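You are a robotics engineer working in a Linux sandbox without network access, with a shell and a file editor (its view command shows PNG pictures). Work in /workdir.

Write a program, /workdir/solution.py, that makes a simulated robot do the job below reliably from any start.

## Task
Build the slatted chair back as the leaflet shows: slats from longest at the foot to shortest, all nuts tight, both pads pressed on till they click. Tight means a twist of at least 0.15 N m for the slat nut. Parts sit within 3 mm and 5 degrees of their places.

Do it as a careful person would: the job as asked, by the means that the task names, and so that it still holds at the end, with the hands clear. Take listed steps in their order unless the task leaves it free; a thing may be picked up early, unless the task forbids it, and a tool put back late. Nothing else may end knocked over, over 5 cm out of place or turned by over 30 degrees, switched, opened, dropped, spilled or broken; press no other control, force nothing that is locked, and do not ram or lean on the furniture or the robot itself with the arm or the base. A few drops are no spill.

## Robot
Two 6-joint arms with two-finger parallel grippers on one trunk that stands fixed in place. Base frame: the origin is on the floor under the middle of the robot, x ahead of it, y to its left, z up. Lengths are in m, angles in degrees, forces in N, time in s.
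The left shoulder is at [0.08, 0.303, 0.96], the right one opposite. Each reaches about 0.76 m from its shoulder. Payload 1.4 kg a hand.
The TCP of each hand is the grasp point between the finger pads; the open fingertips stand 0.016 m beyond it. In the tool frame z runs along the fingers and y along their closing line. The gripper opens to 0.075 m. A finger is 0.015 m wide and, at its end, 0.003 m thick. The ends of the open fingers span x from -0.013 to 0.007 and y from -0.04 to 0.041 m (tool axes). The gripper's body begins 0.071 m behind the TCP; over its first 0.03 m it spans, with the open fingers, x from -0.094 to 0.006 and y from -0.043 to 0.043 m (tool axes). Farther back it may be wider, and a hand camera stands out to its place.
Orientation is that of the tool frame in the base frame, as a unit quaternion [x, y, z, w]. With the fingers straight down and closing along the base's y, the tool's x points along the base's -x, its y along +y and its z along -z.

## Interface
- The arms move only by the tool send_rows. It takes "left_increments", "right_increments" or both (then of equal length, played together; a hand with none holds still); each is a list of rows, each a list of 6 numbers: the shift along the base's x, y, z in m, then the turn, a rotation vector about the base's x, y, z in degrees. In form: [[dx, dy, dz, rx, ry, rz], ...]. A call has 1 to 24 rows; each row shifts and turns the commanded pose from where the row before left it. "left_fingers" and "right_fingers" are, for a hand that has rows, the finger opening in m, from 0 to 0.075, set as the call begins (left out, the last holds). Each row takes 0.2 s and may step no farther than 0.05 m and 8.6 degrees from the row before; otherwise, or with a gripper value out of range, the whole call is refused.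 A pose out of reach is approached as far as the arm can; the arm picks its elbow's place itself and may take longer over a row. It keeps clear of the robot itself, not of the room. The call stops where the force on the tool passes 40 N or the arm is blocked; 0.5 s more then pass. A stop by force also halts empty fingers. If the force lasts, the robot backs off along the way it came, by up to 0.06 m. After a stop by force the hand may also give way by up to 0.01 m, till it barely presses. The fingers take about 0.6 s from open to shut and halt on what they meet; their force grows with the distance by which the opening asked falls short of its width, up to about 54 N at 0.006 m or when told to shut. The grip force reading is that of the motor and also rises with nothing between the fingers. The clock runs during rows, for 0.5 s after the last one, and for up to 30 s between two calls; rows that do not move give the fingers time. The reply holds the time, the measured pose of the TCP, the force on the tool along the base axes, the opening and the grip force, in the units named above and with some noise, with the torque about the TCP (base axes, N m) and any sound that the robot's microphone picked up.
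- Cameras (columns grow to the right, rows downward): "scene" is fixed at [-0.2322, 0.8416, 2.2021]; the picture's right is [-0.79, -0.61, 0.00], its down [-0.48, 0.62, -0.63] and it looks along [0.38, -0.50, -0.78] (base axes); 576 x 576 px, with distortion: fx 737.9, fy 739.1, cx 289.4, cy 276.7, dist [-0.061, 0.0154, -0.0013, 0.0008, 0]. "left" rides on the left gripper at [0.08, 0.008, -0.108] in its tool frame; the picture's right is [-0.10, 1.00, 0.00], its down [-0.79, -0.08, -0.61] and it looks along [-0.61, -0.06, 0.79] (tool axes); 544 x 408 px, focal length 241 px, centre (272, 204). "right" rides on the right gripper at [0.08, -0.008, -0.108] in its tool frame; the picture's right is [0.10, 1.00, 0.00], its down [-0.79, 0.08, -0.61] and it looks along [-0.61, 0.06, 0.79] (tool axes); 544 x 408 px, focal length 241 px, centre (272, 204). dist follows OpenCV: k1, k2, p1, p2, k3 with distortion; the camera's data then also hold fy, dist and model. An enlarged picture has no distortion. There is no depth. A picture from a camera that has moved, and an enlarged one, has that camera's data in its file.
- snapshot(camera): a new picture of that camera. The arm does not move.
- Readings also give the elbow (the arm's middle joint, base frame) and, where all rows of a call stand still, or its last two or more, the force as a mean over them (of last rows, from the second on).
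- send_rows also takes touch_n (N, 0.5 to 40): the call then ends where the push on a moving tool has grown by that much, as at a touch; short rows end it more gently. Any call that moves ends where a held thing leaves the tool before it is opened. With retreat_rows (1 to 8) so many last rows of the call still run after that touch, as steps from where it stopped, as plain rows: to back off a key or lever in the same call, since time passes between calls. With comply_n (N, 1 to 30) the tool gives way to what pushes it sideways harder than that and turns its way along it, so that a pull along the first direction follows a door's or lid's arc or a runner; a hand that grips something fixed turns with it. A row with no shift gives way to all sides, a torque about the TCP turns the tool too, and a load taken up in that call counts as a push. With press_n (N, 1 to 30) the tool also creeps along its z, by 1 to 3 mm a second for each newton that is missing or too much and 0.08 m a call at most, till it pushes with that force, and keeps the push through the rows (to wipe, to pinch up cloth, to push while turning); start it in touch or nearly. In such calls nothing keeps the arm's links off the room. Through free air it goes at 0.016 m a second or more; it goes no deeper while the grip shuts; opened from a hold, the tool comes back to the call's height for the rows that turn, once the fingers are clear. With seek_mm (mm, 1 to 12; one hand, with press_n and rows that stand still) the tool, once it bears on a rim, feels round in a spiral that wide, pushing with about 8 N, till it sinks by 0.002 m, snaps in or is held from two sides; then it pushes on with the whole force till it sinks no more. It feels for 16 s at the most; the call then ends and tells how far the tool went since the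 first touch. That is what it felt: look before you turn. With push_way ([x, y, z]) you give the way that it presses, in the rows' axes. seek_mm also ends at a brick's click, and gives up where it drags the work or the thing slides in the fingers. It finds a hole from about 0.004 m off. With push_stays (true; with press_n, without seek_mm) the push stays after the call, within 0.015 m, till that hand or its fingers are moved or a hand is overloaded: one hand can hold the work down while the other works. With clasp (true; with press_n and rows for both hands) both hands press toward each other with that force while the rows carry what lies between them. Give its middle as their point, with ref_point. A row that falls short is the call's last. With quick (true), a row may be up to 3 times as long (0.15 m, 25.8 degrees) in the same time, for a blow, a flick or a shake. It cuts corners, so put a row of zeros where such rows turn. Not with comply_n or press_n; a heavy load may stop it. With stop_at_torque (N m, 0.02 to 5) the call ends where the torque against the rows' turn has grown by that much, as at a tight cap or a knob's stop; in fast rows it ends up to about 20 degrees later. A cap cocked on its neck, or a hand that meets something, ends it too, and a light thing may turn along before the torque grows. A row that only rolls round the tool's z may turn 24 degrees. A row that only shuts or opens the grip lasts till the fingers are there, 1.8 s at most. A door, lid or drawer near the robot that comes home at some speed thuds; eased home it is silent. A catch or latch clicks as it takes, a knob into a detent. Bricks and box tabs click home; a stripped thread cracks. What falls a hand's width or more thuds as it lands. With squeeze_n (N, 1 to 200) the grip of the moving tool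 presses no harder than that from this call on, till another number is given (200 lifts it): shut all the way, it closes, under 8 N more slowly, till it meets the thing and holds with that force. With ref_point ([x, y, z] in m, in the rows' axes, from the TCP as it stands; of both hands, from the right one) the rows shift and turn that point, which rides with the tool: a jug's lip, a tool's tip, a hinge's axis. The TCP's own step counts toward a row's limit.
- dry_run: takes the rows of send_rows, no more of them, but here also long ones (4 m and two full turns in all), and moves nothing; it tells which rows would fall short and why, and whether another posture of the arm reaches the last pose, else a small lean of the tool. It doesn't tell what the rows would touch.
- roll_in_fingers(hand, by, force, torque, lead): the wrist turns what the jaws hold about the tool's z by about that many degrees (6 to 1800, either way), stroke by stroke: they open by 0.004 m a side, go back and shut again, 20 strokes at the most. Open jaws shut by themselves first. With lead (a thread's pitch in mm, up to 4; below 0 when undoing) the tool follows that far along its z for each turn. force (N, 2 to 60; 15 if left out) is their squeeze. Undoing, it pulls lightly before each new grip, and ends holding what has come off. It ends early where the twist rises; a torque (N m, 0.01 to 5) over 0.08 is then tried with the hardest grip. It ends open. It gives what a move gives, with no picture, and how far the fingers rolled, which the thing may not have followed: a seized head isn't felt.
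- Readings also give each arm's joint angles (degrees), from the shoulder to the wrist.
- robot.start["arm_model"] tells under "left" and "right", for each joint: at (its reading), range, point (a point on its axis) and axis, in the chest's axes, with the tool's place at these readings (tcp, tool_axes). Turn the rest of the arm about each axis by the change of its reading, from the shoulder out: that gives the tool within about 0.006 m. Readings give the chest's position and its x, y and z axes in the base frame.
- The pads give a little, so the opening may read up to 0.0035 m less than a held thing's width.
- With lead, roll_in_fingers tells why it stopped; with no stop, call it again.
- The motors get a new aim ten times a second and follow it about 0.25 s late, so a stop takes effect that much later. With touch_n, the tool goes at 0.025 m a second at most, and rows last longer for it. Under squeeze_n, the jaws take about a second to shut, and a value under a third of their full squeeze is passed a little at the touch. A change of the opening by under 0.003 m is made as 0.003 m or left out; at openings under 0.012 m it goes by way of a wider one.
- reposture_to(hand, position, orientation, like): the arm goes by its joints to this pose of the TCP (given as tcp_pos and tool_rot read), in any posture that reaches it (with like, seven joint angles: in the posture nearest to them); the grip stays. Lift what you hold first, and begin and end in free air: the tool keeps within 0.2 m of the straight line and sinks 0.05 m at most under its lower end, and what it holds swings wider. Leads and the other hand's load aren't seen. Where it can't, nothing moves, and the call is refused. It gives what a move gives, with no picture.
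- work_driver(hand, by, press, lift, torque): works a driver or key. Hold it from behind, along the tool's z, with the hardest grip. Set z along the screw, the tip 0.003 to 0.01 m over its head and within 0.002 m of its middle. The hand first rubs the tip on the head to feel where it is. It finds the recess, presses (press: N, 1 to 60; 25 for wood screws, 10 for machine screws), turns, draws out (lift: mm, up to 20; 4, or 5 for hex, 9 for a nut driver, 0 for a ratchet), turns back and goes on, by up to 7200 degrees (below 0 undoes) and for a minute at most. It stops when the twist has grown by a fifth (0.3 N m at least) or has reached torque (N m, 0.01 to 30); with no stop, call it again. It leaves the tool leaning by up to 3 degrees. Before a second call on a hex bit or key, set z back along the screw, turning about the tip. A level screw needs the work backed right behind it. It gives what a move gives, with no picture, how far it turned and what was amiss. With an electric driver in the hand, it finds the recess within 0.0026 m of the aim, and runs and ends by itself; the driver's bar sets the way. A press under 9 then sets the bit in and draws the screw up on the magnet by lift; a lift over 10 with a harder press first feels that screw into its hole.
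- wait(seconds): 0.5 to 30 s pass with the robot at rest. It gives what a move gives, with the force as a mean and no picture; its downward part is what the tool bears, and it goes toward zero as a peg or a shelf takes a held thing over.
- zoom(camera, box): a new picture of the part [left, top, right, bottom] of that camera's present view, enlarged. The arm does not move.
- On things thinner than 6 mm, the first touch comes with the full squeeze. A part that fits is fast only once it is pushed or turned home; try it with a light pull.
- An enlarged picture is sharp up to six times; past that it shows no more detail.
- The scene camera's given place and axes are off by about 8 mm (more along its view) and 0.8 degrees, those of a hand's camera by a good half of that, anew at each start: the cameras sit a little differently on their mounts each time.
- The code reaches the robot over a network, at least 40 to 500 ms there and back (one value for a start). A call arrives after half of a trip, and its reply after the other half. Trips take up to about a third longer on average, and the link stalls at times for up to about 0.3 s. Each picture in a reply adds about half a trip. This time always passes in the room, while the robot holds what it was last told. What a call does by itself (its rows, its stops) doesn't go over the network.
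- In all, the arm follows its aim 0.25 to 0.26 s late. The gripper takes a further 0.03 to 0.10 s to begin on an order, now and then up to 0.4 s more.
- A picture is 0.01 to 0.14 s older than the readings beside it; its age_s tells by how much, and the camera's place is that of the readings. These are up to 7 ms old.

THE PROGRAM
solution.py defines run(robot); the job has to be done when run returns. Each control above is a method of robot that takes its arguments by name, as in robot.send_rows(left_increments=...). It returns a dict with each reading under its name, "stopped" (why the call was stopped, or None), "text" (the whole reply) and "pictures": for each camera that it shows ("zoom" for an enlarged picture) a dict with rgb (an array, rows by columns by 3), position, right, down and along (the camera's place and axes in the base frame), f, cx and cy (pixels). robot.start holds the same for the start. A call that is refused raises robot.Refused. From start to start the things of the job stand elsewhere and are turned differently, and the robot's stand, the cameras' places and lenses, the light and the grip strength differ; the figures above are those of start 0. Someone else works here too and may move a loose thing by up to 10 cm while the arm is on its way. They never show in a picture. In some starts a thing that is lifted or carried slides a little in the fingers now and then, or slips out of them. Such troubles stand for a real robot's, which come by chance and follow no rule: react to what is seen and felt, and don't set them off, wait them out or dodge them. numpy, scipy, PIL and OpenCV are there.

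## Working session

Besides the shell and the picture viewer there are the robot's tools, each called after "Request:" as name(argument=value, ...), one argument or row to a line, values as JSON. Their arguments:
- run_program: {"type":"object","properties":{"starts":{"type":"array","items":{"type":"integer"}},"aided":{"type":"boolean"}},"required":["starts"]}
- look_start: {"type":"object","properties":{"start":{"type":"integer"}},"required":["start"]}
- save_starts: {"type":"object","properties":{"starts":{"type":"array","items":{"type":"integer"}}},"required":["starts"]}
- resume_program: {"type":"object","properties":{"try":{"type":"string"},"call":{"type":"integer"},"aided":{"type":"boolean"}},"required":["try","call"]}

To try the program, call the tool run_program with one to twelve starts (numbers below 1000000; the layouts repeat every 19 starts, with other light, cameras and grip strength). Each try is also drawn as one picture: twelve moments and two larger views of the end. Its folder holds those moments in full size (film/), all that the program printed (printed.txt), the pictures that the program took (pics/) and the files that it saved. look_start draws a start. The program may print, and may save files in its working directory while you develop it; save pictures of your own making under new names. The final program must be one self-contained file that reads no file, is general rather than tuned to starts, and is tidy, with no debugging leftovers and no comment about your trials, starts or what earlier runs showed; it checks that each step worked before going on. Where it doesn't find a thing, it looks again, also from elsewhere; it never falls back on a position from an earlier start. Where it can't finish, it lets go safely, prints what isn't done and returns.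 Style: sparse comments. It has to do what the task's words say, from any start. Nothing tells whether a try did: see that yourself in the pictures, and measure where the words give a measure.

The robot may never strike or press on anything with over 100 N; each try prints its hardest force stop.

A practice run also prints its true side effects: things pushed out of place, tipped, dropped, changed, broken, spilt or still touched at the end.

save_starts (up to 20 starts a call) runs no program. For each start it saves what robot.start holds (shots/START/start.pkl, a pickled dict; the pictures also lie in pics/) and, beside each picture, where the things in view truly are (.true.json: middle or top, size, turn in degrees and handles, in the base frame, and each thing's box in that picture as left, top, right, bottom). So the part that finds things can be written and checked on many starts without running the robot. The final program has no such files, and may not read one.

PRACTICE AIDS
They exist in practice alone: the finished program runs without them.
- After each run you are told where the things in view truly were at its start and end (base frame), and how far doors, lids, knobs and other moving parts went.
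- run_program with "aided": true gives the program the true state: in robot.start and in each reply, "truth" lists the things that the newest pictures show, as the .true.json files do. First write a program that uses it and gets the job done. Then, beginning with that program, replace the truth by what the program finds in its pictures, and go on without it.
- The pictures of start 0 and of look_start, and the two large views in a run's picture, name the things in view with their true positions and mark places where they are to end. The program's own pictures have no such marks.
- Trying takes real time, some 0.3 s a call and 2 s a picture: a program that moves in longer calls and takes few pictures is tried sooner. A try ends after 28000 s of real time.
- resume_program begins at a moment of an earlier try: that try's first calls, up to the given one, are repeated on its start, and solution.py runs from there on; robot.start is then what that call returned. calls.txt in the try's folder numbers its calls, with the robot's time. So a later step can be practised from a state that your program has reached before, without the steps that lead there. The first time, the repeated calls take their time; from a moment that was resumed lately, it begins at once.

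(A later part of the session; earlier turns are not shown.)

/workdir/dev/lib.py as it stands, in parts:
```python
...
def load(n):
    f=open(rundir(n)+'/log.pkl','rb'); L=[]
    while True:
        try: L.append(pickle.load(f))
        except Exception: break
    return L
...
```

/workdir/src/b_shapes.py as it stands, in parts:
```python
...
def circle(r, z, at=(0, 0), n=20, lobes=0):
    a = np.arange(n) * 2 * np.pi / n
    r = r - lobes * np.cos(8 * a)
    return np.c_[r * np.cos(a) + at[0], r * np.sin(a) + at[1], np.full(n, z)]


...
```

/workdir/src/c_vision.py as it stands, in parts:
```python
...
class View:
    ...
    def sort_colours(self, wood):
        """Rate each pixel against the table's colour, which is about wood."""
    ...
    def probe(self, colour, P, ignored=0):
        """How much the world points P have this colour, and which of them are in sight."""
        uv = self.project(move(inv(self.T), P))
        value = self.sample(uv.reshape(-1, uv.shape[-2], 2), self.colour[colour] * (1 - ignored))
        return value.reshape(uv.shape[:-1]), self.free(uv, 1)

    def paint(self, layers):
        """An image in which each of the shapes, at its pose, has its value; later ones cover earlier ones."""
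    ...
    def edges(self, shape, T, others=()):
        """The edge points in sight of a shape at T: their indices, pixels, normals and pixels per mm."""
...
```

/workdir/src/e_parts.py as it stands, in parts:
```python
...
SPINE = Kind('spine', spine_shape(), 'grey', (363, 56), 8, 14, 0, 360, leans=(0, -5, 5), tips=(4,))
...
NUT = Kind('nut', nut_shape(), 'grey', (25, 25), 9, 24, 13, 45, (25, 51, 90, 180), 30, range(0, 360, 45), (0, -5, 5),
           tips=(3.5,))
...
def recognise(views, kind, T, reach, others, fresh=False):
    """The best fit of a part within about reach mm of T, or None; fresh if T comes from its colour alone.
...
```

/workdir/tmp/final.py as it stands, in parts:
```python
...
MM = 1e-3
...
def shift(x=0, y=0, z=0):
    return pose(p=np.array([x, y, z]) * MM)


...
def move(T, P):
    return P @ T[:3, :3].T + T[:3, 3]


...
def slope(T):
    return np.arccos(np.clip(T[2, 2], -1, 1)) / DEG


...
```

```bash
cd /workdir && cat src/f_job.py && cat dev/t_side.py dev/t_side2.py dev/t_reg.py dev/e21.py
```

```text
CLEAR = 78
STEADY = 37  # with the elbow straighter than this the arm is slow to come to rest


def outline(T, length, width):
    return move(T, ring(length, width, 1, 10, n=2) * MM)


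class Bench:
    """Moves the hands over the table and keeps track of what stands on it."""

    def __init__(self, robot):
        self.link = Link(robot)
        self.arms = self.left, self.right = self.link.arms
        self.spine, self.origin, self.table, self.fitted = None, None, .74, {}
        self.lost, self.last_seen, self.random = False, None, np.random.default_rng(0)

    def things(self, but=None):
        """The spine and what is on it, as shapes with their poses."""
        parts = [(step.kind.shape, self.spine @ T) for step, T in self.fitted.items() if step is not but]
        return [(SPINE.shape, self.spine)] + parts

    def on_table(self, T):
        return pose(p=[*T[:2, 3], self.table]) @ turn(z=heading(T))

    def over_assembly(self, P):
        """Whether any of the world points P lies over the rectangle that the assembly spans."""
        corners = np.vstack([move(inv(self.spine) @ T, shape.P[::4])[:, :2] for shape, T in self.things()])
        P = move(inv(self.spine), P)[..., :2]
        return ((P > corners.min(0)) & (P < corners.max(0))).all(-1).any()

    def raised(self, arm, T):
        """The tool pose T at a height where the hand and its load pass over everything, drawn in if need be."""
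        lowest = (T @ shift(z=16))[2, 3] - 3 * MM
        if arm.held:
            lowest = min(lowest, (T @ arm.grip)[2, 3])
        clear = CLEAR + 12 * bool(arm.held) + 16 * any(step.kind is PAD for step in self.fitted)
        T = pose(p=UP * max(0, self.table + clear * MM - lowest)) @ T
        inward = unit(np.r_[arm.chain.point[0, :2] - T[:2, 3], 0])
        poses = [pose(p=inward * d * MM) @ T for d in range(0, 80, 4)]
        return next((U for elbow in (STEADY, 0) for U in poses
                     if (q := arm.joints(U)) is not None and q[2] > elbow * DEG), T)

    def go(self, arm, *poses, **options):
        arrived = arm.go(*poses, **options)
        if arm.held and arm.width < max(arm.held.width(arm.grip) - 8, 2):
            name, arm.held, self.last_seen = arm.held.name, None, arm.tool()[:2, 3]
            raise Trouble(f'the {name} slipped out of the {arm.name} hand')
        if not arrived:
            raise Trouble(f'the {arm.name} arm was stopped on its way')

    def rise(self, arm, still=0, **options):
        here = arm.tool()
        high, halfway = self.raised(arm, here), shift(z=18) @ here
        if high[2, 3] > here[2, 3] + 6 * MM:
            poses = [halfway, high] if high[2, 3] > halfway[2, 3] and arm.joints(halfway) is not None else [high]
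            self.go(arm, *poses, still=still, **options)
        if arm.astray:
            try:
                arm.reset()
            except Trouble:
                arm.go(shift(30) @ arm.tool())
                arm.reset()

    def travel(self, arm, T, still=5, **options):
        other = self.arms[arm is self.left]
        if norm((other.tool() - T)[:2, 3]) < .36 or other.tool()[1, 3] * other.side < .22:
            self.park(other)
        self.rise(arm)
        self.go(arm, self.raised(arm, T), still=still, **options)

    def park(self, arm):
        self.rise(arm)
        self.go(arm, pose(p=[.22, .58 * arm.side, np.clip(arm.tool()[2, 3], .88, .93)]) @ down(50 * arm.side), still=0)

    def look_over(self, arm, points, heights=(.17,), **options):
        """A wide picture from high up, with the points as clear of the fingers as can be; None if out of reach."""
        choices, middle = [], points.mean(0)
        for yaw, tilt, lean in itertools.product(range(-90, 91, 45), (0, 10, 20), (-8, 0, 8)):
            R = down(yaw, tilt, lean)
            eye = R @ arm.eye
            ray = eye[:3, :3] @ [0, -.42, 1]
            for height, back in itertools.product(heights, (0, .04, .08, .14)):
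                p = middle - eye[:3, 3] + ray * (self.table + height + eye[2, 3] - middle[2]) / ray[2]
                T = pose(p=p + back * unit(np.r_[arm.chain.point[0, :2] - p[:2], 0])) @ R
                P = move(inv(T @ arm.eye), points)
                worst = np.maximum(np.abs(P[:, 0]) / P[:, 2], np.abs(P[:, 1] / P[:, 2] + .44) / .34).max()
                choices.append((max(worst, .85) + abs(yaw) / 900 + abs(lean) / 200 + tilt / 400 + back + height, T))
        for _, T in sorted(choices, key=lambda choice: choice[0]):
            if T[0, 3] > .2 and arm.joints(T, margin=4) is not None:
                self.travel(arm, T, **options)
                return arm.snapshot()
        return None

    def search_spine(self, arm, **options):
        spots = [(.41, 0), (.48, .04), (.34, .04), (.41, -.1), (.41, .12), (.54, 0), (.27, 0)]
        places = [self.spine] * (self.spine is not None) + [pose(p=[*spot, self.table]) @ turn(z=90) for spot in spots]
        for place in places:
            view = self.look_over(arm, outline(place, 400, 130), **options)
            if found := view and find_spine(view, self.table):
                return view, found
        raise Trouble('the spine is not to be seen')

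    def calibrate(self):
        self.park(self.left)
        self.park(self.right)
        calibration = None
        for arm in self.arms:
            arm.errors = Arm.USUAL.copy()
        for arm in self.arms:
            view, found = self.search_spine(arm, fingers=40)
            calibration = calibration or Calibration(self.arms, found.T)
            calibration.add(arm, view, found)
            self.spine, self.table = calibration.spine, calibration.spine[2, 3]
            views, candidates = [], self.viewpoints(arm)
            while candidates and len(views) < 16 and calibration.count(arm) < 11:
                doubts = [calibration.doubt(arm, q) for q in candidates]
                k = int(np.argmax([np.linalg.slogdet(P + spread(np.eye(3), .5, .12))[1] for P in doubts]))
                self.go(arm, arm.tool(candidates.pop(k)), still=5)
                view, P = arm.snapshot(), doubts[k] + spread(np.eye(3), 1, .3)
                views.append(view)
                guess = slide(view, SPINE.shape, [calibration.spine], min(30, 3 * np.trace(P[:3, :3]) ** .5 / MM))
                found = fit([view], SPINE.shape, (guess or [calibration.spine])[0], 4 * P, (), (8, 5, 3, 2, 1))
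                if found := found if found.score > .62 else find_spine(view, self.table):
                    calibration.add(arm, view, found)
            if calibration.count(arm) < 8:
                raise Trouble('the views of the spine do not agree')
            fit_fingers(arm, [arm.zoom(view, (arm.tool() @ shift(z=4))[:3, 3], 30)] + views)
        self.spine, self.table = calibration.spine, calibration.spine[2, 3]
        self.origin = self.spine[:2, 3].copy()

    def viewpoints(self, arm):
        """Joint angles of many different poses from which the camera sees most of the spine."""
        random, found = self.random, []
        landmarks = move(self.spine, np.c_[np.r_[POSTS, -160], np.zeros(5), np.full(5, 20)] * MM)
        for _ in range(4000):
            offset = random.uniform([-.2, -.12, .115], [.02, .3, .19]) * [1, arm.side, 1]
            T = pose(p=self.spine[:3, 3] + offset) @ down(*random.uniform([-110, -12, -10], [110, 28, 10]))
            P = move(inv(T @ arm.eye), landmarks)
            in_sight = (np.abs(P[:, 0]) < P[:, 2]) & (P[:, 1] > -.72 * P[:, 2]) & (P[:, 1] < 0)
            if in_sight.sum() > 3 and T[0, 3] > .22 and (q := arm.joints(T, margin=4)) is not None:
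                found.append(q)
            if len(found) == 50:
                break
        return found

    def see_spine(self, arm, views, reaches=(4, 30), loose=(), but=None):
        """Take the spine's pose afresh from these pictures: by its own edges, or else with all that is on it."""
        loose = list(loose) + ([(arm.held.shape, arm.tool() @ arm.grip)] if arm.held else [])
        whole = Group([(shape, inv(self.spine) @ T) for shape, T in self.things(but)])
        flat, ways = self.on_table(self.spine), ((SPINE.shape, self.things(but)[1:] + loose), (whole, loose))
        for reach, count, (shape, others) in itertools.product(reaches, (80, 40), ways):
            turned = [flat @ turn(z=yaw) for yaw in (range(-9, 10, 3) if reach < 50 else range(-24, 25, 4))]
            guesses = [flat] if reach < 5 else slide(views[0], shape, turned, reach, others)[:3]
            prior = spread(np.eye(3), np.array([reach, reach, 2]), np.array([.4, .4, reach / 4]))
            found = best_fit(fit(views, shape, self.on_table(T), prior, others, (9,) * (reach > 50) + (5, 3, 1.5, 1))
                             for T in guesses)
            if found.count > count and found.score > (.7 if count < 80 else .55 if reach < 5 else .62):
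                self.spine, self.lost = found.T, False
                return
        self.lost = True
        raise Trouble('the spine is not where it was')

    def see_grip(self, arm, views):
        """Take the held part's pose in the fingers afresh from these pictures."""
        kind, tool, found = arm.held, arm.tool(), NO_FIT
        views, spins = views if kind in SLATS else views[-1:], (0, -15, 15) if kind is NUT else (0,)
        near = [arm.grip] + [shift(x, 0, z) @ arm.grip for x in (-4, 4) for z in (-5, 5) if kind is PAD]
        slid = [shift(x, 0, z) @ arm.first_grip for x in (-4, 4) for z in (0, 5, 10, 15)]
        swung = [shift(z=8) @ turn(roll, swing) @ shift(z=-8) @ arm.first_grip
                 for roll in range(-20, 21, 10) for swing in range(-36, 37, 6)]
        for grips in (near, slid, swung):
            reach, sway = (22, (6, 8)) if grips is swung else (8, (2, 1.5 if kind is PAD else 8))
            prior = spread(tool, np.array([4, .8, 4]), np.array([*sway, 10 if kind is NUT else 1.5]))
            guesses = [tool @ grip @ turn(z=spin) for grip in grips for spin in spins]
            guesses = guesses * (grips is not swung) + slide(views[-1], kind.shape, guesses, reach)[:reach // 5]
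            best = best_fit(fit(views, kind.shape, guess, prior, self.things(), (4, 2.5, 1.5, 1)) for guess in guesses)
            found = best if best.score > found.score + .03 else found
            if found.score > (.76 if kind is PAD else .68):
                break
        if found.score < .5:
            raise Trouble(f'the {kind.name} is not to be seen in the {arm.name} hand')
        spin = round(heading(inv(found.T) @ tool @ arm.grip) / kind.period) * kind.period
        arm.grip = inv(tool) @ found.T @ turn(z=spin)
"""collects the recognise calls near the put-down nut"""
from lib import *
out=[]
for run in sys.argv[1:]:
    r=Replay(run); G={}; src=open(rundir(run)+'/solution.py').read(); cwd=os.getcwd(); os.chdir('/workdir/tmp'); open('trace.txt','w')
    exec(compile(src,'program.py','exec'),G); fn=G['recognise']; last=[None]
    puts=[(int(l.split()[0]),np.array([float(x) for x in l.split('[')[1].split(']')[0].split()])*MM) for l in open(rundir(run)+'/trace.txt') if ' PUT ' in l]
    def conv(v):
        u=View.__new__(View); u.__dict__.update({k:x for k,x in vars(v).items() if k!='colour'}); u.rgb=u.rgb.astype(np.uint8); u.smooth=None; return u
    def w(views,kind,T,reach,others,fresh=False):
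        p=[q for n,q in puts if n<r.n]
        if p and norm((T[:3,3]-p[-1])[:2])<.03:
            out.append(dict(run=run,n=r.n,views=[conv(v) for v in views],T=T,reach=reach,spine=others[0][1],fresh=fresh))
            return fn(views,kind,T,reach,others,fresh)
        return fn(views,kind,T,reach,others,fresh)
    G['recognise']=w
    try: G['run'](r)
    except End: pass
    os.chdir(cwd); print(run,r.n,len(out),flush=True)
pickle.dump(out,open('/workdir/tmp/side_%s.pkl'%sys.argv[1],'wb'))
from lib import *
C=[c for f in ('51_103','51_93') for c in pickle.load(open(f'/workdir/tmp/side_{f}.pkl','rb'))]
agree=colours_agree
def dbg(views,kind,T,others,unseen):
    ok=agree(views,kind,T,others,unseen); log.append((round(slope(T)),ok)); return ok
colours_agree=dbg
part=int(sys.argv[1])
for c in C[part::2]:
    for v in c['views']:
        v.rgb=v.rgb.astype(np.float32); v.smooth=cv2.GaussianBlur(np.sqrt(v.rgb+4),(0,0),.8); v.sort_colours(v.wood)
    log=[]; t=time.time()
    f=recognise(c['views'],NUT,c['T'],14 if slope(c['T'])>30 else c['reach'],[(SPINE.shape,c['spine'])],c['fresh'])
    print(c['run'],c['n'],c['fresh'],f and (round(f.score,2),f.count,(f.T@shift(z=9))[:3,3]/MM-[0,0,c['spine'][2,3]/MM],round(slope(f.T))),log[:8],round(time.time()-t,1),flush=True)
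"""t_reg.py run... : the stored recognise calls again with the current src; prints where the result differs from the old one or the truth"""
from lib import *
KINDS={k.name:k for k in [SPINE,BUFFER,NUT,PAD]+SLATS}
def view(d):
    v=View.__new__(View); v.rgb=cv2.imread(d['file'])[...,::-1].astype(np.float32); v.f,v.centre,v.T=d['f'],d['centre'],d['T']
    v.size=np.array(v.rgb.shape[1::-1]); v.smooth=cv2.GaussianBlur(np.sqrt(v.rgb+4),(0,0),.8); v.mask=cv2.imdecode(d['mask'],0); v.sort_colours(d['wood']); return v
def judge(c,T):
    kind=KINDS[c['kind']]; off=np.array(c['spine']['centre'][:2])-c['others'][0][1][:2,3]
    ts=[t for t in c['truth'] if (t['name']==kind.name if kind.long else kind.name in t['name'])]
    if not ts: return 'none'
    p=(T@shift(z=kind.centre))[:3,3]; t=min(ts,key=lambda t:norm(np.array(t['centre'][:2])-off-p[:2]))
    d=norm(np.array(t['centre'][:2])-off-p[:2])/MM
    return f"d{d:.0f} tilt {slope(T):.0f}/{t['tilt']}"
if __name__=='__main__':
  only=os.environ.get('KIND','')
  for run in sys.argv[1:]:
    same=0
    for k,c in enumerate(pickle.load(open(f'/workdir/reg/{run}.pkl','rb'))):
        if only not in c['kind']: continue
        views=[view(d) for d in c['views']]; kind=KINDS[c['kind']]
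        f=recognise(views,kind,c['T'],c['reach'],[(KINDS[n].shape,U) for n,U in c['others']],c['fresh']); old=c['old']
        if (not f and not old) or (f and old and norm((f.T-old[0])[:3,3])<2.5*MM and abs(slope(f.T)-slope(old[0]))<3): same+=1; continue
        print(run,k,c['n'],c['by'],c['kind'],'| old',old and '%.2f '%old[1]+judge(c,old[0]),'| new',f and '%.2f '%f.score+judge(c,f.T),
              '%.1f mm'%(norm((f.T-old[0])[:3,3])/MM) if f and old else '',flush=True)
    print(run,'same',same,flush=True)
@_guard
def run(job):
    global TILTS, righted
    p=np.array(job.link.reply['left_tcp_pos'])
    try:
        job.attempt(job.calibrate)
        if norm(p-[.3133,.1078,.9587])<.002: return
        job.attempt(job.pull_spine)
        if norm(p-[.2706,.0388,.9946])<.002:
            for step in job.steps[:4]: job.attempt(job.mount,step)
            return
        step=job.steps[8]; real=righted,TILTS,job.parts_in; spot=[None,0]
        def only(*a,**k):
            for T in real[2](*a,**k):
                if spot[0] is None or norm(T[:2,3]-spot[0])<.05: yield T
        job.parts_in=only
        lower=job.lower
        def low(arm,T):
            place=lower(arm,T); spot[:]=place[:2,3],slope(place); _log('PUT',place[:3,3]/MM,slope(place)); return place
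        job.lower=low
        TILTS=(41,); righted=lambda grip: down(0,-41)
        job.plan=lambda step,T,view: job.best_pick(NUT,T,lambda arm,grip: 2*(180-slope(down(0,-41)@grip)),view)
        def once():
            arm=next((arm for arm in job.arms if arm.held),None) or job.pick(step)
            job.rise(arm,still=4); job.see_grip(arm,arm.look((arm.tool()@arm.grip)[:3,3],32)); job.put_down(arm)
        def tries(fn,*a):
            for job.failures in range(3):
                try:
                    if job.failures: job.recover()
                    return fn(*a)
                except Trouble as t: print('again',t)
            raise Trouble('enough')
        job.looks=45; tries(once)
        for k in range(3):
            job.looks=44; tries(once)
            if spot[1]>140: break
        righted,TILTS=real[:2]; del job.plan
        _log('NOW BACK'); job.looks=44
        sg=job.sightings
        def few(kind):
            job.looks=max(job.looks,44); return sg(kind)
        job.sightings=few
        tries(job.fetch,step); print('holds it upright')
    finally:
        job.leave()
```

```bash
cd /workdir && sed -n 1,300p src/g_job.py
```

```text
STIFF, TIGHT = .13, .3  # N m
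MOST_LOOKS = 50  # for one part


def cheapest(options):
    return min(options, key=lambda option: option[0], default=(np.inf, None, None))


def by_its_faces(grip):
    return abs(grip[1, 2]) > .9


def righted(grip):
    """The attitude of the tool in which a part with this grip stands most nearly upright."""
    normal = grip[:3, 2]
    tilt = np.arctan(-grip[2, 0] / grip[0, 0]) if by_its_faces(grip) else np.arctan2(-normal[0], -normal[2])
    tilt = np.clip(tilt / DEG, -STEEP if tilt < -120 * DEG else -15, 26)
    return down(0, tilt, np.arcsin(np.clip(normal[1], -.31, .31)) / DEG)


class Job(Bench):
    """Works through the leaflet."""

    def __init__(self, robot):
        super().__init__(robot)
        self.steps, self.done = leaflet(), set()
        self.waiting, self.shunned, self.balked = {}, [], []
        self.failures = self.looks = 0

    def seat(self, step):
        return self.spine @ self.fitted.get(step.base, np.eye(4)) @ step.seat

    def holding(self, arm, T, width, margin):
        """The effort of the tool pose T, unless the hand would touch the assembly there."""
        effort = arm.effort(T, margin)
        if effort < np.inf:
            points = move(shift(z=1.5) @ T, hand_points(width))
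            if any(shape.touches(move(inv(U), points), .3) for shape, U in self.things()):
                return np.inf
        return effort

    def placing(self, arm, kind, grip, place, margin=2):
        """The easiest way to put a held part at place: its effort and the part's pose."""
        options = []
        for yaw in range(0, 360, kind.period):
            T = place @ turn(z=yaw) @ inv(grip)
            upright = -.48 < T[2, 0] < .3 and abs(T[2, 1]) < .35
            effort = self.holding(arm, T, kind.width(grip) + 8, margin) if upright and not arm.blind(T) else np.inf
            if effort < np.inf:
                effort += arm.effort(shift(z=25) @ T, margin)
            options.append((effort, place @ turn(z=yaw)))
        return cheapest(options)

    def seating(self, arm, step, grip, margin=2):
        return self.placing(arm, step.kind, grip, self.seat(step), margin)

    def best_pick(self, kind, T, then, view=None, limit=np.inf):
        """The cheapest way to take a part at T, with then(arm, grip) for what follows: cost, arm, tool pose, grip."""
        best = limit, None, None, None
        grips = [(cost + self.misgiving(tool), tool, grip) for cost, tool, grip in kind.grips(T, self.table)]
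        for (cost, tool, grip), arm in itertools.product(sorted(grips, key=lambda entry: entry[0]), self.arms):
            opening = kind.width(grip) + 16
            if cost < best[0]:
                cost += self.holding(arm, tool, opening, 1) + arm.blind(tool) / 3
            if cost < best[0] and view:
                cost += 8 * self.crowding(view, kind, T, tool, opening)
            if cost < best[0]:
                best = cheapest([best, (cost + then(arm, grip), arm, tool, grip)])
        return best

    def direct_pick(self, step, T, view=None, limit=np.inf):
        return self.best_pick(step.kind, T, lambda arm, grip: 2 * self.seating(arm, step, grip)[0], view, limit)

    def misgiving(self, tool):
        """After failures, a cost that steers the hand to other grips."""
        alike = sum((T[:3, 1] @ tool[:3, 1]) ** 2 for T in self.balked if norm((T - tool)[:2, 3]) < .025)
        return 9 * alike + self.failures * self.random.random()

    def crowding(self, view, kind, T, tool, opening):
        """How much of the room that the fingertips and a low camera need is not seen to be free."""
        room = [(x, side * (opening / 2 + y), 16) for side in (-1, 1) for x in (-8, 0, 8) for y in (-3, 1, 5)]
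        camera = [(x, y, -92) for x in (70, 100) for y in (-30, 0, 30) if slope(tool) < 145]
        P = move(tool, np.array(room + camera) * MM)
        (table, seen), (board, _) = view.probe('table', P), view.probe('board', P)
        taken = 1 - np.maximum(table, board * (P[:, 2] > self.table + 10 * MM))
        seen &= ~view.hidden(P, [(kind.shape, T)])
        return np.where(seen, taken, .1).mean()

    def onward(self, step):
        """The places where the part can wait, each with the cost of taking it from there to its seat."""
        found = []
        for rest in () if self.waiting else step.rests:
            T, corners = self.spine @ rest, ring(*step.kind.size, min(step.kind.size) / 4, 5) * MM
            if not any(shape.touches(move(inv(U) @ T, corners), 1) for shape, U in self.things()):
                cost, arm, *_ = self.direct_pick(step, T, limit=9)
                found += [(cost, rest)] if arm else []
        return found

    def relaying(self, arm, step, grip, onward, margin=2):
        return cheapest((cost + effort, inv(self.spine) @ T) for cost, rest in onward
                        for effort, T in [self.placing(arm, step.kind, grip, self.spine @ rest, margin)])

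    def plan(self, step, T, view):
        """The best hand and grip for a part at T, with a change of grip on the way if that is needed."""
        def by_a_rest(arm, grip):
            return 5 + self.relaying(arm, step, grip, onward)[0]

        def by_the_table(arm, grip):
            return 15 + slope(righted(grip) @ grip) / 4
        best = self.direct_pick(step, T, view)
        if best[0] > 9:
            onward = self.onward(step)
            best = cheapest([best, self.best_pick(step.kind, T, by_a_rest, view)])
        if best[0] > 18:
            best = cheapest([best, self.best_pick(step.kind, T, by_the_table, view)])
        return best

    def parts_in(self, arm, wide, kind, glimpsed=None):
        """Yields the loose parts of this kind in a wide picture just taken; those half in sight go to glimpsed."""
        kinds = [SPINE] + [step.kind for step in self.fitted]
        layers = [(shape, T, other.colour == kind.colour) for other, (shape, T) in zip(kinds, self.things())]
        taken = [T for _, T, alike in layers[1:] if alike] + self.shunned
        guesses, tumbled = patches(wide, kind, self.table, 10, wide.paint(layers)), []
        if kind in SLATS:
            guesses = [centred(wide, kind, T, pitch) for pitch in (0, 13, -13) for T in guesses]
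        higher = [along_sight(wide, T, SLAT_TOP - kind.rest) for T in guesses]
        guesses += [T for T in higher if self.over_assembly(T[:3, 3])]
        if self.last_seen is not None:
            guesses.sort(key=lambda T: norm(T[:2, 3] - self.last_seen))
        for T in guesses:
            found = None
            if any(norm((T - U)[:2, 3]) < .02 for U in taken):
                continue
            if colour_match(wide, kind, T, self.things(), 0) > (.15 if kind is NUT else .5):
                views = [wide, arm.zoom(wide, (T @ shift(z=8))[:3, 3], min(70, kind.size[0] + 10))]
                found = recognise(views, kind, T, 12, self.things(), fresh=True)
            if found and all(norm((found.T - U)[:2, 3]) > .012 for U in taken):
                taken.append(found.T)
                if slope(found.T) < 30:
                    yield found.T
                else:
                    tumbled.append(found.T)
            elif glimpsed is not None and not wide.shows(outline(T, *kind.size)) and colour_match(wide, kind, T) > .5:
                glimpsed.append(T)
        yield from tumbled

    def sightings(self, kind):
        """Yields loose parts of this kind with the picture that shows them, looking farther and farther afield."""
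        if kind in self.waiting:
            yield self.spine @ self.waiting.pop(kind), None
        side, size = (1, (340, 240)) if kind in SLATS else (-1, (200, 260))
        start = self.origin + [0, .33 * side] if self.last_seen is None else self.last_seen
        spots = [self.origin + [x, y] for x in (-.07, .1) for y in np.arange(-.45, .5, .18)]
        spots.sort(key=lambda spot: norm(spot - start))
        areas, followed = [outline(pose(p=[*spot, self.table]), *size) for spot in [start] + spots], []
        while areas and self.looks < MOST_LOOKS:
            area, glimpsed, self.looks = areas.pop(0), [], self.looks + 1
            arm = self.arms[int(area[:, 1].mean() < 0)]
            wide = self.look_over(arm, area, (.17, .22, .27), fingers=0)
            for T in self.parts_in(arm, wide, kind, glimpsed) if wide else ():
                yield T, wide
            for T in glimpsed[1::-1]:
                if all(norm((T - U)[:2, 3]) > .05 for U in followed):
                    followed.append(T)
                    areas.insert(0, outline(T, *np.add(kind.size, 50)))

    def pick(self, step):
        kind = step.kind
        for T, view in self.sightings(kind):
            _, arm, tool, grip = self.plan(step, T, view)
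            if arm:
                break
        else:
            self.shunned.clear()
            raise Trouble(f'no {kind.name} is to be seen within reach')
        if kind in SLATS and self.balked and (neighbour := self.neighbour(step, T)):
            return self.pick(neighbour)
        for _ in range(4):
            self.travel(arm, tool, fingers=kind.width(grip) + 16)
            looker, (wide, found) = arm, self.close_look(arm, kind, T)
            parts = [found.T] if found else list(self.parts_in(arm, wide, kind))
            if not parts:
                self.shunned.append(T)
                raise Trouble(f'the {kind.name} is not where it was')
            T = min(parts, key=lambda part: norm((part - T)[:2, 3]))
            _, arm, tool, grip = self.plan(step, T, wide)
            if not arm:
                self.shunned.append(T)
                raise Trouble(f'there is no way to take the {kind.name}')
            if found and arm is looker and norm(gap(tool, arm.tool())[3:]) < 30 * DEG:
                break
        else:
            self.travel(arm, tool, fingers=kind.width(grip) + 16)
        self.last_seen = T[:2, 3]
        self.balked.append(tool)
        miss = self.grasp(arm, kind, tool, kind.width(grip))
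        self.balked.pop()
        arm.held, self.last_seen, self.looks = kind, None, 0
        arm.grip = arm.first_grip = pose(p=miss * [1, 0, 1]) @ grip
        return arm

    def close_look(self, arm, kind, T):
        """The picture and the fit of the part that should lie at T; it looks twice, in case the hand still swayed."""
        for _ in range(2):
            views = arm.look((T @ shift(z=8))[:3, 3], min(55, kind.size[0] + 5))
            if self.over_assembly(T[:3, 3]):
                with contextlib.suppress(Trouble):
                    self.see_spine(arm, views[:1], (4,), [(kind.shape, T)])
            if found := recognise(views, kind, T, 8 if slope(T) < 30 else 14, self.things()):
                break
            arm.rest(10)
        return views[0], found

    def neighbour(self, step, T):
        """The step of a later slat that lies against the slat at T, if there is one."""
        arm = self.arms[int(T[1, 3] < 0)]
        wide = self.look_over(arm, outline(T, 300, 140), (.17, .22, .27), fingers=0)
        for other in self.steps[self.steps.index(step) + 1:] if wide else ():
            if other.kind in SLATS and other.kind not in self.waiting:
                for U in self.parts_in(arm, wide, other.kind):
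                    if np.abs(move(inv(U), (T @ shift(z=3))[:3, 3])[:2] / [.15, .05]).max() < 1:
                        return other
        return None

    def grasp(self, arm, kind, tool, width):
        """Shut the fingers with the tool at this pose; returns by how much it missed it, in its own axes."""
        above = [T for lift in (36, 29, 22) if arm.joints(T := shift(z=lift) @ tool) is not None]
        self.go(arm, above[0] if above else self.raised(arm, tool), fingers=width + 16)
        self.go(arm, tool, speed=8, free=False)
        arm.settle(tool, 1.5)
        miss = (inv(arm.tool()) @ tool)[:3, 3]
        if miss[2] > (3.5 if kind in SLATS else 5.5) * MM:
            raise Trouble(f'the fingers do not get down beside the {kind.name}')
        arm.rest(2, fingers=0, squeeze_n=kind.squeeze)
        if not -5 < arm.width - width < 3:
            arm.rest(2, fingers=width + 16)
            raise Trouble(f'the fingers did not close on the {kind.name}')
        return miss

    def release(self, arm):
        arm.held = None
        arm.rest(2, fingers=arm.width + 10)
        self.rise(arm, still=5)

    def pull_spine(self):
        """Draw the spine towards the robot, so that both hands reach its posts."""
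        far = self.spine[0, 3] / MM - 322
        if far < 15:
            return
        way = outline(shift(-far / 2 - 30) @ self.spine, 380, far + 60)
        view = self.look_over(self.right, way) or self.right.snapshot()
        rim = move(self.spine, np.c_[np.r_[-170, -140, POSTS, 160], np.r_[-50, -50, [-28] * 5], np.zeros(7)] * MM)
        for far in np.arange(far, 0, -10):
            table, seen = view.probe('table', move(shift(-far - 12), rim))
            if seen.sum() > 3 and table[seen].mean() > .7:
                break
        options = []
        for x in POSTS[:3] + 40:
            T = self.spine @ shift(x)
            goal = shift(-far - 8) @ T
            options.append(self.best_pick(SPINE, T, lambda arm, grip: abs(x) / 30 + arm.effort(goal @ inv(grip), 1)))
        _, arm, tool, _ = cheapest(options)
        if not arm:
            raise Trouble('the spine is out of reach')
        hold = inv(self.spine) @ tool
        self.travel(arm, self.spine @ hold, fingers=75)
        self.see_spine(arm, [arm.snapshot()])
        self.grasp(arm, SPINE, self.spine @ hold, SPINE.size[1])
        hold = inv(self.spine) @ arm.tool()
        self.go(arm, shift(-far - 8, 0, 2) @ self.spine @ hold, speed=10, free=False)
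        self.spine = arm.tool() @ inv(hold)
        self.go(arm, arm.tool(), free=False)
        self.release(arm)
        self.see_spine(arm, [arm.snapshot()], (10, 30))

    def sight(self, arm, step):
        """Look at the held part and at what it is to go onto."""
        views = arm.look((arm.tool() @ arm.grip @ shift(z=3))[:3, 3], 45 if step.kind is PAD else 32)
        self.see_grip(arm, views)
        self.see_spine(arm, views)
        if step.base:
            others = self.things(step.base) + [(arm.held.shape, arm.tool() @ arm.grip)]
            prior = spread(self.spine, 1.5, np.array([1, 1, 2]))
            found = fit(views, step.base.kind.shape, self.spine @ self.fitted[step.base], prior, others)
            if found.score > .5:
                self.fitted[step.base] = inv(self.spine) @ found.T

    def lower(self, arm, T):
        """Set the held part down with the tool at T and let go; returns where it stands."""
        self.go(arm, shift(z=12) @ T)
        self.go(arm, shift(z=-1.5) @ T, speed=5, free=False)
        place = arm.tool() @ arm.grip
        self.release(arm)
        return place

    def relay(self, arm, step, rest):
        """Put the part down on the assembly, from where a hand can take it better."""
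        self.travel(arm, self.spine @ rest @ inv(arm.grip))
        self.sight(arm, step)
        self.waiting[step.kind] = inv(self.spine) @ self.lower(arm, self.spine @ rest @ inv(arm.grip))
```

```bash
cd /workdir && sed -n 300,600p src/g_job.py
```

```text
        self.waiting[step.kind] = inv(self.spine) @ self.lower(arm, self.spine @ rest @ inv(arm.grip))

    def put_down(self, arm):
        """Set the held part on a free spot of the table or of a board, as nearly upright as the hand can."""
        R, (length, width) = righted(arm.grip), arm.held.size
        hand = move(R, hand_points(arm.width))
        drop = min(arm.held.shape.lowest(R @ arm.grip), hand[:, 2].min())
        low = hand[(hand[:, 2] < drop + 40 * MM) & (np.abs(hand[:, 0]) > 60 * MM)] * [1, 1, 0]
        falls = -np.sign(arm.grip[1, 2]) * by_its_faces(arm.grip)
        width += 20 * abs(falls)
        room = np.mgrid[-length / 2 - 25:length / 2 + 26:5, -width / 2 - 30:width / 2 + 31:5, 0:1].reshape(3, -1).T * MM
        spots = list(itertools.product(np.arange(.28, .5, .02), np.arange(0, .62, .02) * arm.side, range(-90, 91, 30)))
        spots.sort(key=lambda spot: abs(norm(spot[:2] - arm.chain.point[0, :2]) - .33) + abs(spot[2]) / 3000)
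        for middle in (.32, .5, .14):
            view = self.look_over(arm, outline(pose(p=[.35, middle * arm.side, self.table]), 200, 260), (.17, .22))
            for (ground, height), (x, y, yaw) in itertools.product(GROUNDS, spots) if view else ():
                place = pose(p=[x, y, self.table]) @ shift(z=height) @ turn(z=yaw)
                T, P = pose(p=-drop * UP) @ place @ R, move(place @ shift(y=25 * falls), np.vstack([room, low]))
                if (np.prod(view.probe(ground, P), 0).min() > .4 and not self.over_assembly(P)
                        and self.holding(arm, T, arm.width + 30, 3) + arm.effort(shift(z=25) @ T, 3) < 2):
                    self.travel(arm, T)
                    self.last_seen = self.lower(arm, T)[:2, 3]
                    if falls:
                        self.topple(arm, place @ shift(z=32) @ down() @ shift(z=-16), falls)
                    return
        raise Trouble(f'there is nowhere to put the {arm.held.name} down')

    def topple(self, arm, T, way):
        """Straddle the slat that stands on its edge with the tool at T, and push it over onto its back."""
        self.go(arm, T, fingers=75, speed=10, free=False)
        self.go(arm, T @ shift(y=70 * way), speed=10, free=False)
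        self.rise(arm)

    def fetch(self, step):
        """Returns the hand that holds the part so that it can seat it; a grip that keeps failing is changed."""
        stale = self.failures % 4 == 3 and any(arm.held for arm in self.arms)
        for _ in range(5):
            arm = next((arm for arm in self.arms if arm.held), None) or self.pick(step)
            self.rise(arm, still=4)
            self.see_grip(arm, arm.look((arm.tool() @ arm.grip)[:3, 3], 45 if step.kind is PAD else 32))
            margin = .5 + min(self.failures, 2)
            if arm.held is step.kind and not stale and self.seating(arm, step, arm.grip, margin)[0] < np.inf:
                return arm
            stale = False
            owner = step if arm.held is step.kind else next(other for other in self.steps if other.kind is arm.held)
            cost, rest, *_ = self.relaying(arm, owner, arm.grip, self.onward(owner), 0)
            if cost < np.inf:
                self.relay(arm, owner, rest)
            else:
                self.put_down(arm)
        raise Trouble(f'no hand can bring the {step.kind.name} to its seat')

    def insert(self, arm, step):
        """Bring the held part over its post and lower it until it has gone on."""
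        spin = inv(self.seat(step)) @ self.seating(arm, step, arm.grip, .5)[1]

        def place(above):
            return shift(z=step.travel + above) @ self.seat(step) @ spin

        def tool(above):
            return place(above) @ inv(arm.grip)

        def height():
            return (arm.tool() @ arm.grip - place(0))[2, 3] / MM
        self.travel(arm, tool(0))
        self.sight(arm, step)
        self.go(arm, tool(23), speed=16)
        hover, deeper = 4, 0
        for tries in range(10):
            self.go(arm, tool(hover + 8), speed=8)
            self.go(arm, tool(hover), speed=4, still=4, free=False)
            self.sight(arm, step)
            if -3.3 < height() < deeper + 1.5 and hover < 8:
                hover += 2.5
                continue
            if height() > -3.3:
                ray = (arm.tool() @ arm.grip - arm.camera())[:3, 3]
                aside = shift(*self.random.uniform(-.6, .6, 2) * (tries > 3))
                felt = inv(arm.tool()) @ pose(p=-ray / ray[2] * deeper * MM) @ arm.tool() @ arm.grip
                arm.land(aside @ place(-.8), felt)
                arm.sink(place(-4), felt, 2.2, 2.5)
            self.go(arm, tool(-9), speed=3, free=False)
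            self.sight(arm, step)
            deeper += .7 * (height() + (1.6 if step.kind is BUFFER else .2) - deeper)
            if not -3.3 < height() < 7:
                break
        if height() > -3.3:
            raise Trouble(f'the {step.kind.name} does not go on')
        if not step.proud:
            self.go(arm, tool(-step.travel - 3), speed=4, free=False)

    def sits(self, step, proud):
        """Look, if need be from several sides, whether the part sits at its seat or up to proud mm above it."""
        for look in range(3):
            arm = self.look_from(self.seat(step), look)
            views = arm.look((self.seat(step) @ shift(z=6))[:3, 3], 45 if step.kind is PAD else 32)
            self.see_spine(arm, views, loose=[(step.kind.shape, self.seat(step) @ shift(z=proud))], but=step)
            found = recognise(views, step.kind, self.seat(step) @ shift(z=proud), 3 + 3 * look, self.things(step))
            for place in [self.seat(step) @ shift(z=z) for z in range(proud, -1, -2)] if found else []:
                off, ray = (found.T - place)[:3, 3], unit((place - views[0].T)[:3, 3])
                if (abs(off @ ray) < 10 * MM and norm(np.cross(off, ray)) < (2.3 + proud / 6) * MM
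                        and slope(inv(place) @ found.T) < 4.5 + 1.5 * proud):
                    self.fitted[step] = inv(self.spine) @ pose(p=-(off @ ray) * ray) @ found.T
                    self.waiting.pop(step.kind, None)
                    return True
            if found:
                self.waiting[step.kind] = inv(self.spine) @ found.T
        return False

    def look_from(self, place, side):
        """Bring an open hand to where it sees the place aslant, from one of three sides; returns its arm."""
        options = []
        for arm, yaw, tilt in itertools.product(self.arms, range(-90, 91, 15), (0, 10, 20)):
            T = pose(p=[*place[:2, 3], self.table + .1]) @ down(yaw, tilt) @ shift(50 - 2.5 * tilt)
            far = 15 * norm((arm.tool() - T)[:2, 3])
            options.append((arm.effort(T, 2) + abs(yaw - (0, 60, -60)[side]) / 15 + tilt / 10 + far, arm, T))
        _, arm, T = cheapest(options)
        self.travel(arm, T, fingers=75)
        return arm

    def at_nut(self, step, yaw, lift=0):
        return pose(p=self.seat(step)[:3, 3]) @ shift(z=6 + lift) @ down(yaw) @ shift(z=-16)

    def stroke(self, step):
        """The hand that turns the nut farthest in one go, and the yaws that it passes."""
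        options = []
        for arm in self.arms:
            def reached(yaw):
                return all(arm.joints(self.at_nut(step, yaw, lift), margin=3) is not None for lift in (0, 12))
            x, y = self.seat(step)[:2, 3] - arm.chain.point[0, :2]
            for fine, yaws in itertools.groupby(np.arctan2(y, x) / DEG + np.arange(120, -121, -8), reached):
                yaws = np.array(list(yaws))
                if fine and len(yaws) > 8:
                    options.append((15 * norm((arm.tool() - self.seat(step))[:2, 3]) - len(yaws), arm, yaws[:-1]))
        if not options:
            raise Trouble('no hand can turn the nut')
        return cheapest(options)[1:]

    def twist(self, arm, step, sweep, care):
        """Turn the gripped nut in strides, short ones for the first care degrees and wherever it gets stiff.

        Returns how far it went, up to sweep degrees, and the care that is left.
        """
        axis, start, angle, q = pose(p=self.seat(step)[:3, 3]), arm.tool(), 0, arm.q
        while angle < sweep:
            stride = min(4 if care > 0 else 12 if angle < 30 else 20, sweep - angle)
            angle, care = angle + stride, care - stride
            if (q := arm.joints(axis @ shift(z=-1 - angle / 250) @ turn(z=-angle) @ inv(axis) @ start, q)) is None:
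                break
            way = np.clip((q - arm.q) / (.2 * DEG), -1, 1)
            way[1] = 1  # the shoulder always bears down, so that a nut not yet on its thread is not lifted
            if not arm.send([q + arm.bias + arm.lag * way], quick=True) or arm.width < 21:
                raise Trouble('the fingers came off the nut')
            care = 50 if arm.torque > STIFF else care
            if arm.torque > TIGHT:
                break
        return angle, care

    def tighten(self, step):
        """Screw the nut down stroke by stroke, until it stalls and then does so again in a fresh grip."""
        (arm, yaws), care, stalled = self.stroke(step), 50 * bool(self.failures), False
        self.travel(arm, self.at_nut(step, yaws[0]), fingers=38)
        for _ in range(36):
            with contextlib.suppress(Trouble):
                self.see_spine(arm, [arm.snapshot()])
            if (arm.tool() - self.at_nut(step, 0))[2, 3] > 28 * MM:
                self.go(arm, self.at_nut(step, yaws[0], 22), speed=10)
            self.go(arm, self.at_nut(step, yaws[0]), speed=6, free=False)
            arm.settle(self.at_nut(step, yaws[0]), 1)
            arm.rest(1, fingers=0, squeeze_n=32)
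            if not 21 < arm.width < 28:
                raise Trouble('the fingers did not close on the nut')
            angle, care = self.twist(arm, step, yaws[0] - yaws[-1], care)
            if stalled and arm.torque > TIGHT and angle < 60:
                self.release(arm)
                if self.sits(step, 0):
                    return
                raise Trouble('the nut sticks above its seat')
            stalled = arm.torque > TIGHT
            back = [self.at_nut(step, yaws[0] - short, 11) for short in (min(25, angle / 2), 0)]
            self.go(arm, shift(z=11) @ arm.tool(), *back,
                    fingers=38, wait=2, speed=110, still=4, quick=True, free=False)
        raise Trouble('the nut does not get tight')

    def pointing(self, arm, spot):
        """The tool pose that sets the shut fingertips on a spot of the assembly."""
        options = []
        for yaw, tilt in itertools.product(range(-40, 41, 10), (0, 5, 10)):
            T = pose(p=(self.spine @ spot)[:3, 3]) @ down(yaw, tilt) @ shift(z=-16)
            effort = np.inf if arm.blind(T) else arm.effort(T, 2) + arm.effort(shift(z=-45) @ T, 0)
            options.append((abs(yaw) / 45 + (tilt / 10) ** 2 + effort, T))
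        cost, T = cheapest(options)
        if cost == np.inf:
            raise Trouble(f'the {arm.name} hand does not reach')
        return T

    def touch(self, arm, spot):
        self.see_spine(arm, [arm.snapshot()])
        self.go(arm, shift(z=13) @ self.pointing(arm, spot))
        self.go(arm, shift(z=-3) @ self.pointing(arm, spot), speed=5, free=False)

    def click(self, step):
        """Press the pad home with the left hand while the right one keeps the spine from tipping."""
        pad = self.fitted[step] @ shift(z=29)
        bar = shift(POSTS[2] + 40, -12 * np.sign(pad[1, 3]), BAR_TOP)
        self.travel(self.right, self.pointing(self.right, bar), fingers=0)
        self.touch(self.right, bar)
        self.right.press(18)
        self.go(self.left, shift(z=28) @ self.pointing(self.left, pad), fingers=0, still=5)
        self.touch(self.left, pad)
        self.left.press(34, until_click=True)
        self.go(self.left, shift(z=22) @ self.pointing(self.left, pad), still=0)
        self.rise(self.right)
        if not self.link.clicks:
            raise Trouble('the pad does not click')

    def mount(self, step):
        if step not in self.fitted:
            if step.under and not any(arm.held is step.kind for arm in self.arms):
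                self.mount(step.under)
            arm = self.fetch(step)
            self.link.clicks = 0
            self.insert(arm, step)
            self.fitted[step] = inv(self.spine) @ self.seat(step)
            self.release(arm)
        if not self.sits(step, step.proud):
            del self.fitted[step]
            self.done.discard(step)
            self.last_seen = self.seat(step)[:2, 3]
            raise Trouble(f'the {step.kind.name} does not sit on its seat')
        if step.kind is NUT:
            self.tighten(step)
        if step.kind is PAD and not self.link.clicks:
            self.click(step)
        self.done.add(step)

    def recover(self):
        """Get both hands clear and, if the spine was lost from sight, find it again."""
        for arm in self.arms:
            self.rise(arm) if arm.held else self.release(arm)
        if self.lost:
            arm = min(self.arms, key=lambda arm: (bool(arm.held), -arm.side * self.spine[1, 3]))
            for height in (.17, .25):
                with contextlib.suppress(Trouble):
                    view = self.look_over(arm, outline(self.spine, 400, 200), (height,)) or arm.snapshot()
                    return self.see_spine(arm, [view], (10, 30, 110))
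            self.spine, self.lost = self.search_spine(arm)[1].T, False

    def attempt(self, action, *arguments):
        self.balked.clear()
        for self.failures in range(10):
            try:
                if self.failures:
                    self.recover()
                return action(*arguments)
            except (Trouble, np.linalg.LinAlgError) as trouble:
                print(f'Trying again: {trouble}.')
        raise Trouble('it went wrong too often')

    def build(self):
        self.attempt(self.calibrate)
        self.attempt(self.pull_spine)
        for step in self.steps:
            self.attempt(self.mount, step)

    def leave(self):
        """Put down whatever is still held, and draw both hands back."""
        for arm in self.arms:
            with contextlib.suppress(Trouble):
                if arm.held:
                    self.put_down(arm)
            with contextlib.suppress(Trouble):
                if arm.held:
                    arm.go(pose(p=UP * (self.table - arm.tool()[2, 3])) @ arm.tool(), speed=5, free=False, touch_n=8)
                self.release(arm)
                self.park(arm)


def run(robot):
    job = Job(robot)
    try:
        job.build()
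    except Exception as trouble:
        print(f'Giving up: {trouble}.')
    finally:
        job.leave()
        missing = [step.name for step in job.steps if step not in job.done]
        print(f'Not done: {", ".join(missing)}.' if missing else 'The chair back is built.')
```

```bash
cd /workdir/dev && (timeout 280 python3 t_side.py 52_88 | tail -2 &  timeout 280 python3 t_side.py 52_93 | tail -2; wait); grep -n "def nut_shape" -A22 ../src/b_shapes.py | cut -c1-150
```

```text
holds it upright
52_88 166 6
FAILED Trouble('enough')
52_93 164 2
149:def nut_shape():
150-    s = Shape(1.5)
151-    s.loft([circle(r, z, n=48, lobes=.63) for r, z in ((12.03, 4.1), (12.58, 4.7), (12.58, 13.45), (12.03, 14))],
152-           [s.CREASE] * 4, False, solid=False)
153-    s.loft([circle(13.2, z, n=16)[1::2] for z in (4.7, 13.45)], [s.NONE, s.NONE], solid=False)
154-    s.loft([circle(r, z) for r, z in ((7.5, 0), (8, .5), (8, 4.1))], [s.OUTLINE, s.CREASE, s.CORNER])
155-    s.solid(np.vstack([circle(12, z) for z in (4.3, 13.4)]))
156-    s.hole(circle(3.93, 14, n=14))
157-    s.hole(circle(3.44, 13.4, n=14))
158-    return s.finish([circle(8.5, 11.5, n=12)], [circle(22, 9, n=12)], np.r_[circle(8, 1.3), circle(6, 0)])
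159-
160-
161-def pad_shape():
162-    s = Shape(2.5)
163-    s.loft([ring(71.2 - 2 * inset, 50.2 - 2 * inset, 15.4 - inset, z) for inset, z in ((1, 0), (0, 1), (0, 12.5))],
164-           [s.OUTLINE, s.OUTLINE, s.NONE])
165-    dome = [(.5, 12.5), (0, 15.2)]
166-    dome += [(10.5 * (1 - np.cos(a)), 18 + 11 * np.sin(a)) for a in np.radians([0, 25, 50, 70, 90])]
167-    s.loft([ring(75.4 - 2 * inset, 53.8 - 2 * inset, 17.7 - .95 * inset, z) for inset, z in dome],
168-           [s.FAINT] + [s.OUTLINE] * 6)
169-    return s.finish([np.vstack([ring(58, 38, 14, 26, n=3), circle(5, 29, n=6)])], [ring(100, 78, 30, 14, n=3)])
170-
171-
```

```bash
cd /workdir/dev && cat > t_side3.py <<'E'
from lib import *
C=[c for f in sys.argv[2:] for c in pickle.load(open(f'/workdir/tmp/side_{f}.pkl','rb'))]
part=int(sys.argv[1])
for c in C[part::2]:
    for v in c['views']:
        v.rgb=v.rgb.astype(np.float32); v.smooth=cv2.GaussianBlur(np.sqrt(v.rgb+4),(0,0),.8); v.sort_colours(v.wood)
    t=time.time()
    f=recognise(c['views'],NUT,c['T'],14 if slope(c['T'])>30 else c['reach'],[(SPINE.shape,c['spine'])],c['fresh'])
    v=c['views'][-1]
    print(c['run'],c['n'],c['fresh'],round(slope(c['T'])),f and (round(f.score,2),f.count,np.round((f.T@shift(z=9))[:3,3]/MM-[0,0,c['spine'][2,3]/MM]),round(slope(f.T))),
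       f and [np.round(v.probe('brass',move(f.T,circle(r,14)*MM))[0].mean(),2) for r in (2,5,6,8)], f and np.round(v.colour['brass'][v.paint([(NUT.shape,f.T,1)])>0].mean(),2),round(time.time()-t,1),flush=True)
    if f:
        im=v.rgb.astype(np.uint8).copy(); i,uv,_,_=v.edges(NUT.shape,f.T)
        for p in uv: cv2.circle(im,tuple(int(x) for x in p),1,(255,0,0),-1)
        cv2.imwrite(f"/workdir/tmp/s3_{c['run']}_{c['n']}.png",np.hstack([im[...,::-1],np.dstack([v.colour['brass']*255]*3).astype(np.uint8)]))
E
rm -f ../tmp/s3_*; (python3 t_side3.py 0 52_88 52_93 & python3 t_side3.py 1 52_88 52_93; wait) | cut -c1-220; python3 - <<'E'
import cv2,glob,numpy as np
fs=sorted(glob.glob('/workdir/tmp/s3_*')); ims=[cv2.resize(cv2.imread(f),(600,300)) for f in fs]
while len(ims)%2: ims.append(ims[0]*0)
print(fs); cv2.imwrite('/workdir/tmp/a.png',np.vstack([np.hstack(ims[i:i+2]) for i in range(0,len(ims),2)]))
E
```

```text
52_88 87 True 0 (np.float64(0.79), 302, array([ 438., -205.,   15.]), 87) [np.float32(0.0), np.float32(0.0), np.float32(0.0), np.float32(0.0)] 0.16 4.1
52_88 98 False 87 (np.float64(0.74), 290, array([ 435., -206.,   12.]), 87) [np.float32(0.39), np.float32(0.35), np.float32(0.33), np.float32(0.3)] 0.36 4.9
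52_88 118 True 0 (np.float64(0.7), 304, array([ 448., -191.,    3.]), 179) [np.float32(0.22), np.float32(0.25), np.float32(0.31), np.float32(0.21)] 0.27 4.7
52_88 129 False 0 (np.float64(0.74), 314, array([ 444., -191.,    4.]), 0) [np.float32(0.15), np.float32(1.0), np.float32(1.0), np.float32(0.48)] 0.33 0.1
52_88 126 False 179 (np.float64(0.75), 328, array([ 443., -192.,    5.]), 0) [np.float32(0.67), np.float32(0.97), np.float32(0.98), np.float32(0.36)] 0.25 5.2
52_88 132 False 0 (np.float64(0.71), 314, array([ 446., -191.,    5.]), 0) [np.float32(0.12), np.float32(1.0), np.float32(1.0), np.float32(0.5)] 0.33 0.2
52_93 94 True 0 (np.float64(0.79), 240, array([ 442., -205.,   15.]), 86) [np.float32(0.0), np.float32(0.0), np.float32(0.0), np.float32(0.0)] 0.15 4.3
52_93 102 False 86 (np.float64(0.75), 290, array([ 442., -204.,   12.]), 86) [np.float32(0.3), np.float32(0.3), np.float32(0.3), np.float32(0.3)] 0.36 5.0
['/workdir/tmp/s3_52_88_118.png', '/workdir/tmp/s3_52_88_126.png', '/workdir/tmp/s3_52_88_129.png', '/workdir/tmp/s3_52_88_132.png', '/workdir/tmp/s3_52_88_87.png', '/workdir/tmp/s3_52_88_98.png', '/workdir/tmp/s3_52_93_102.png', '/workdir/tmp/s3_52_93_94.png']
```

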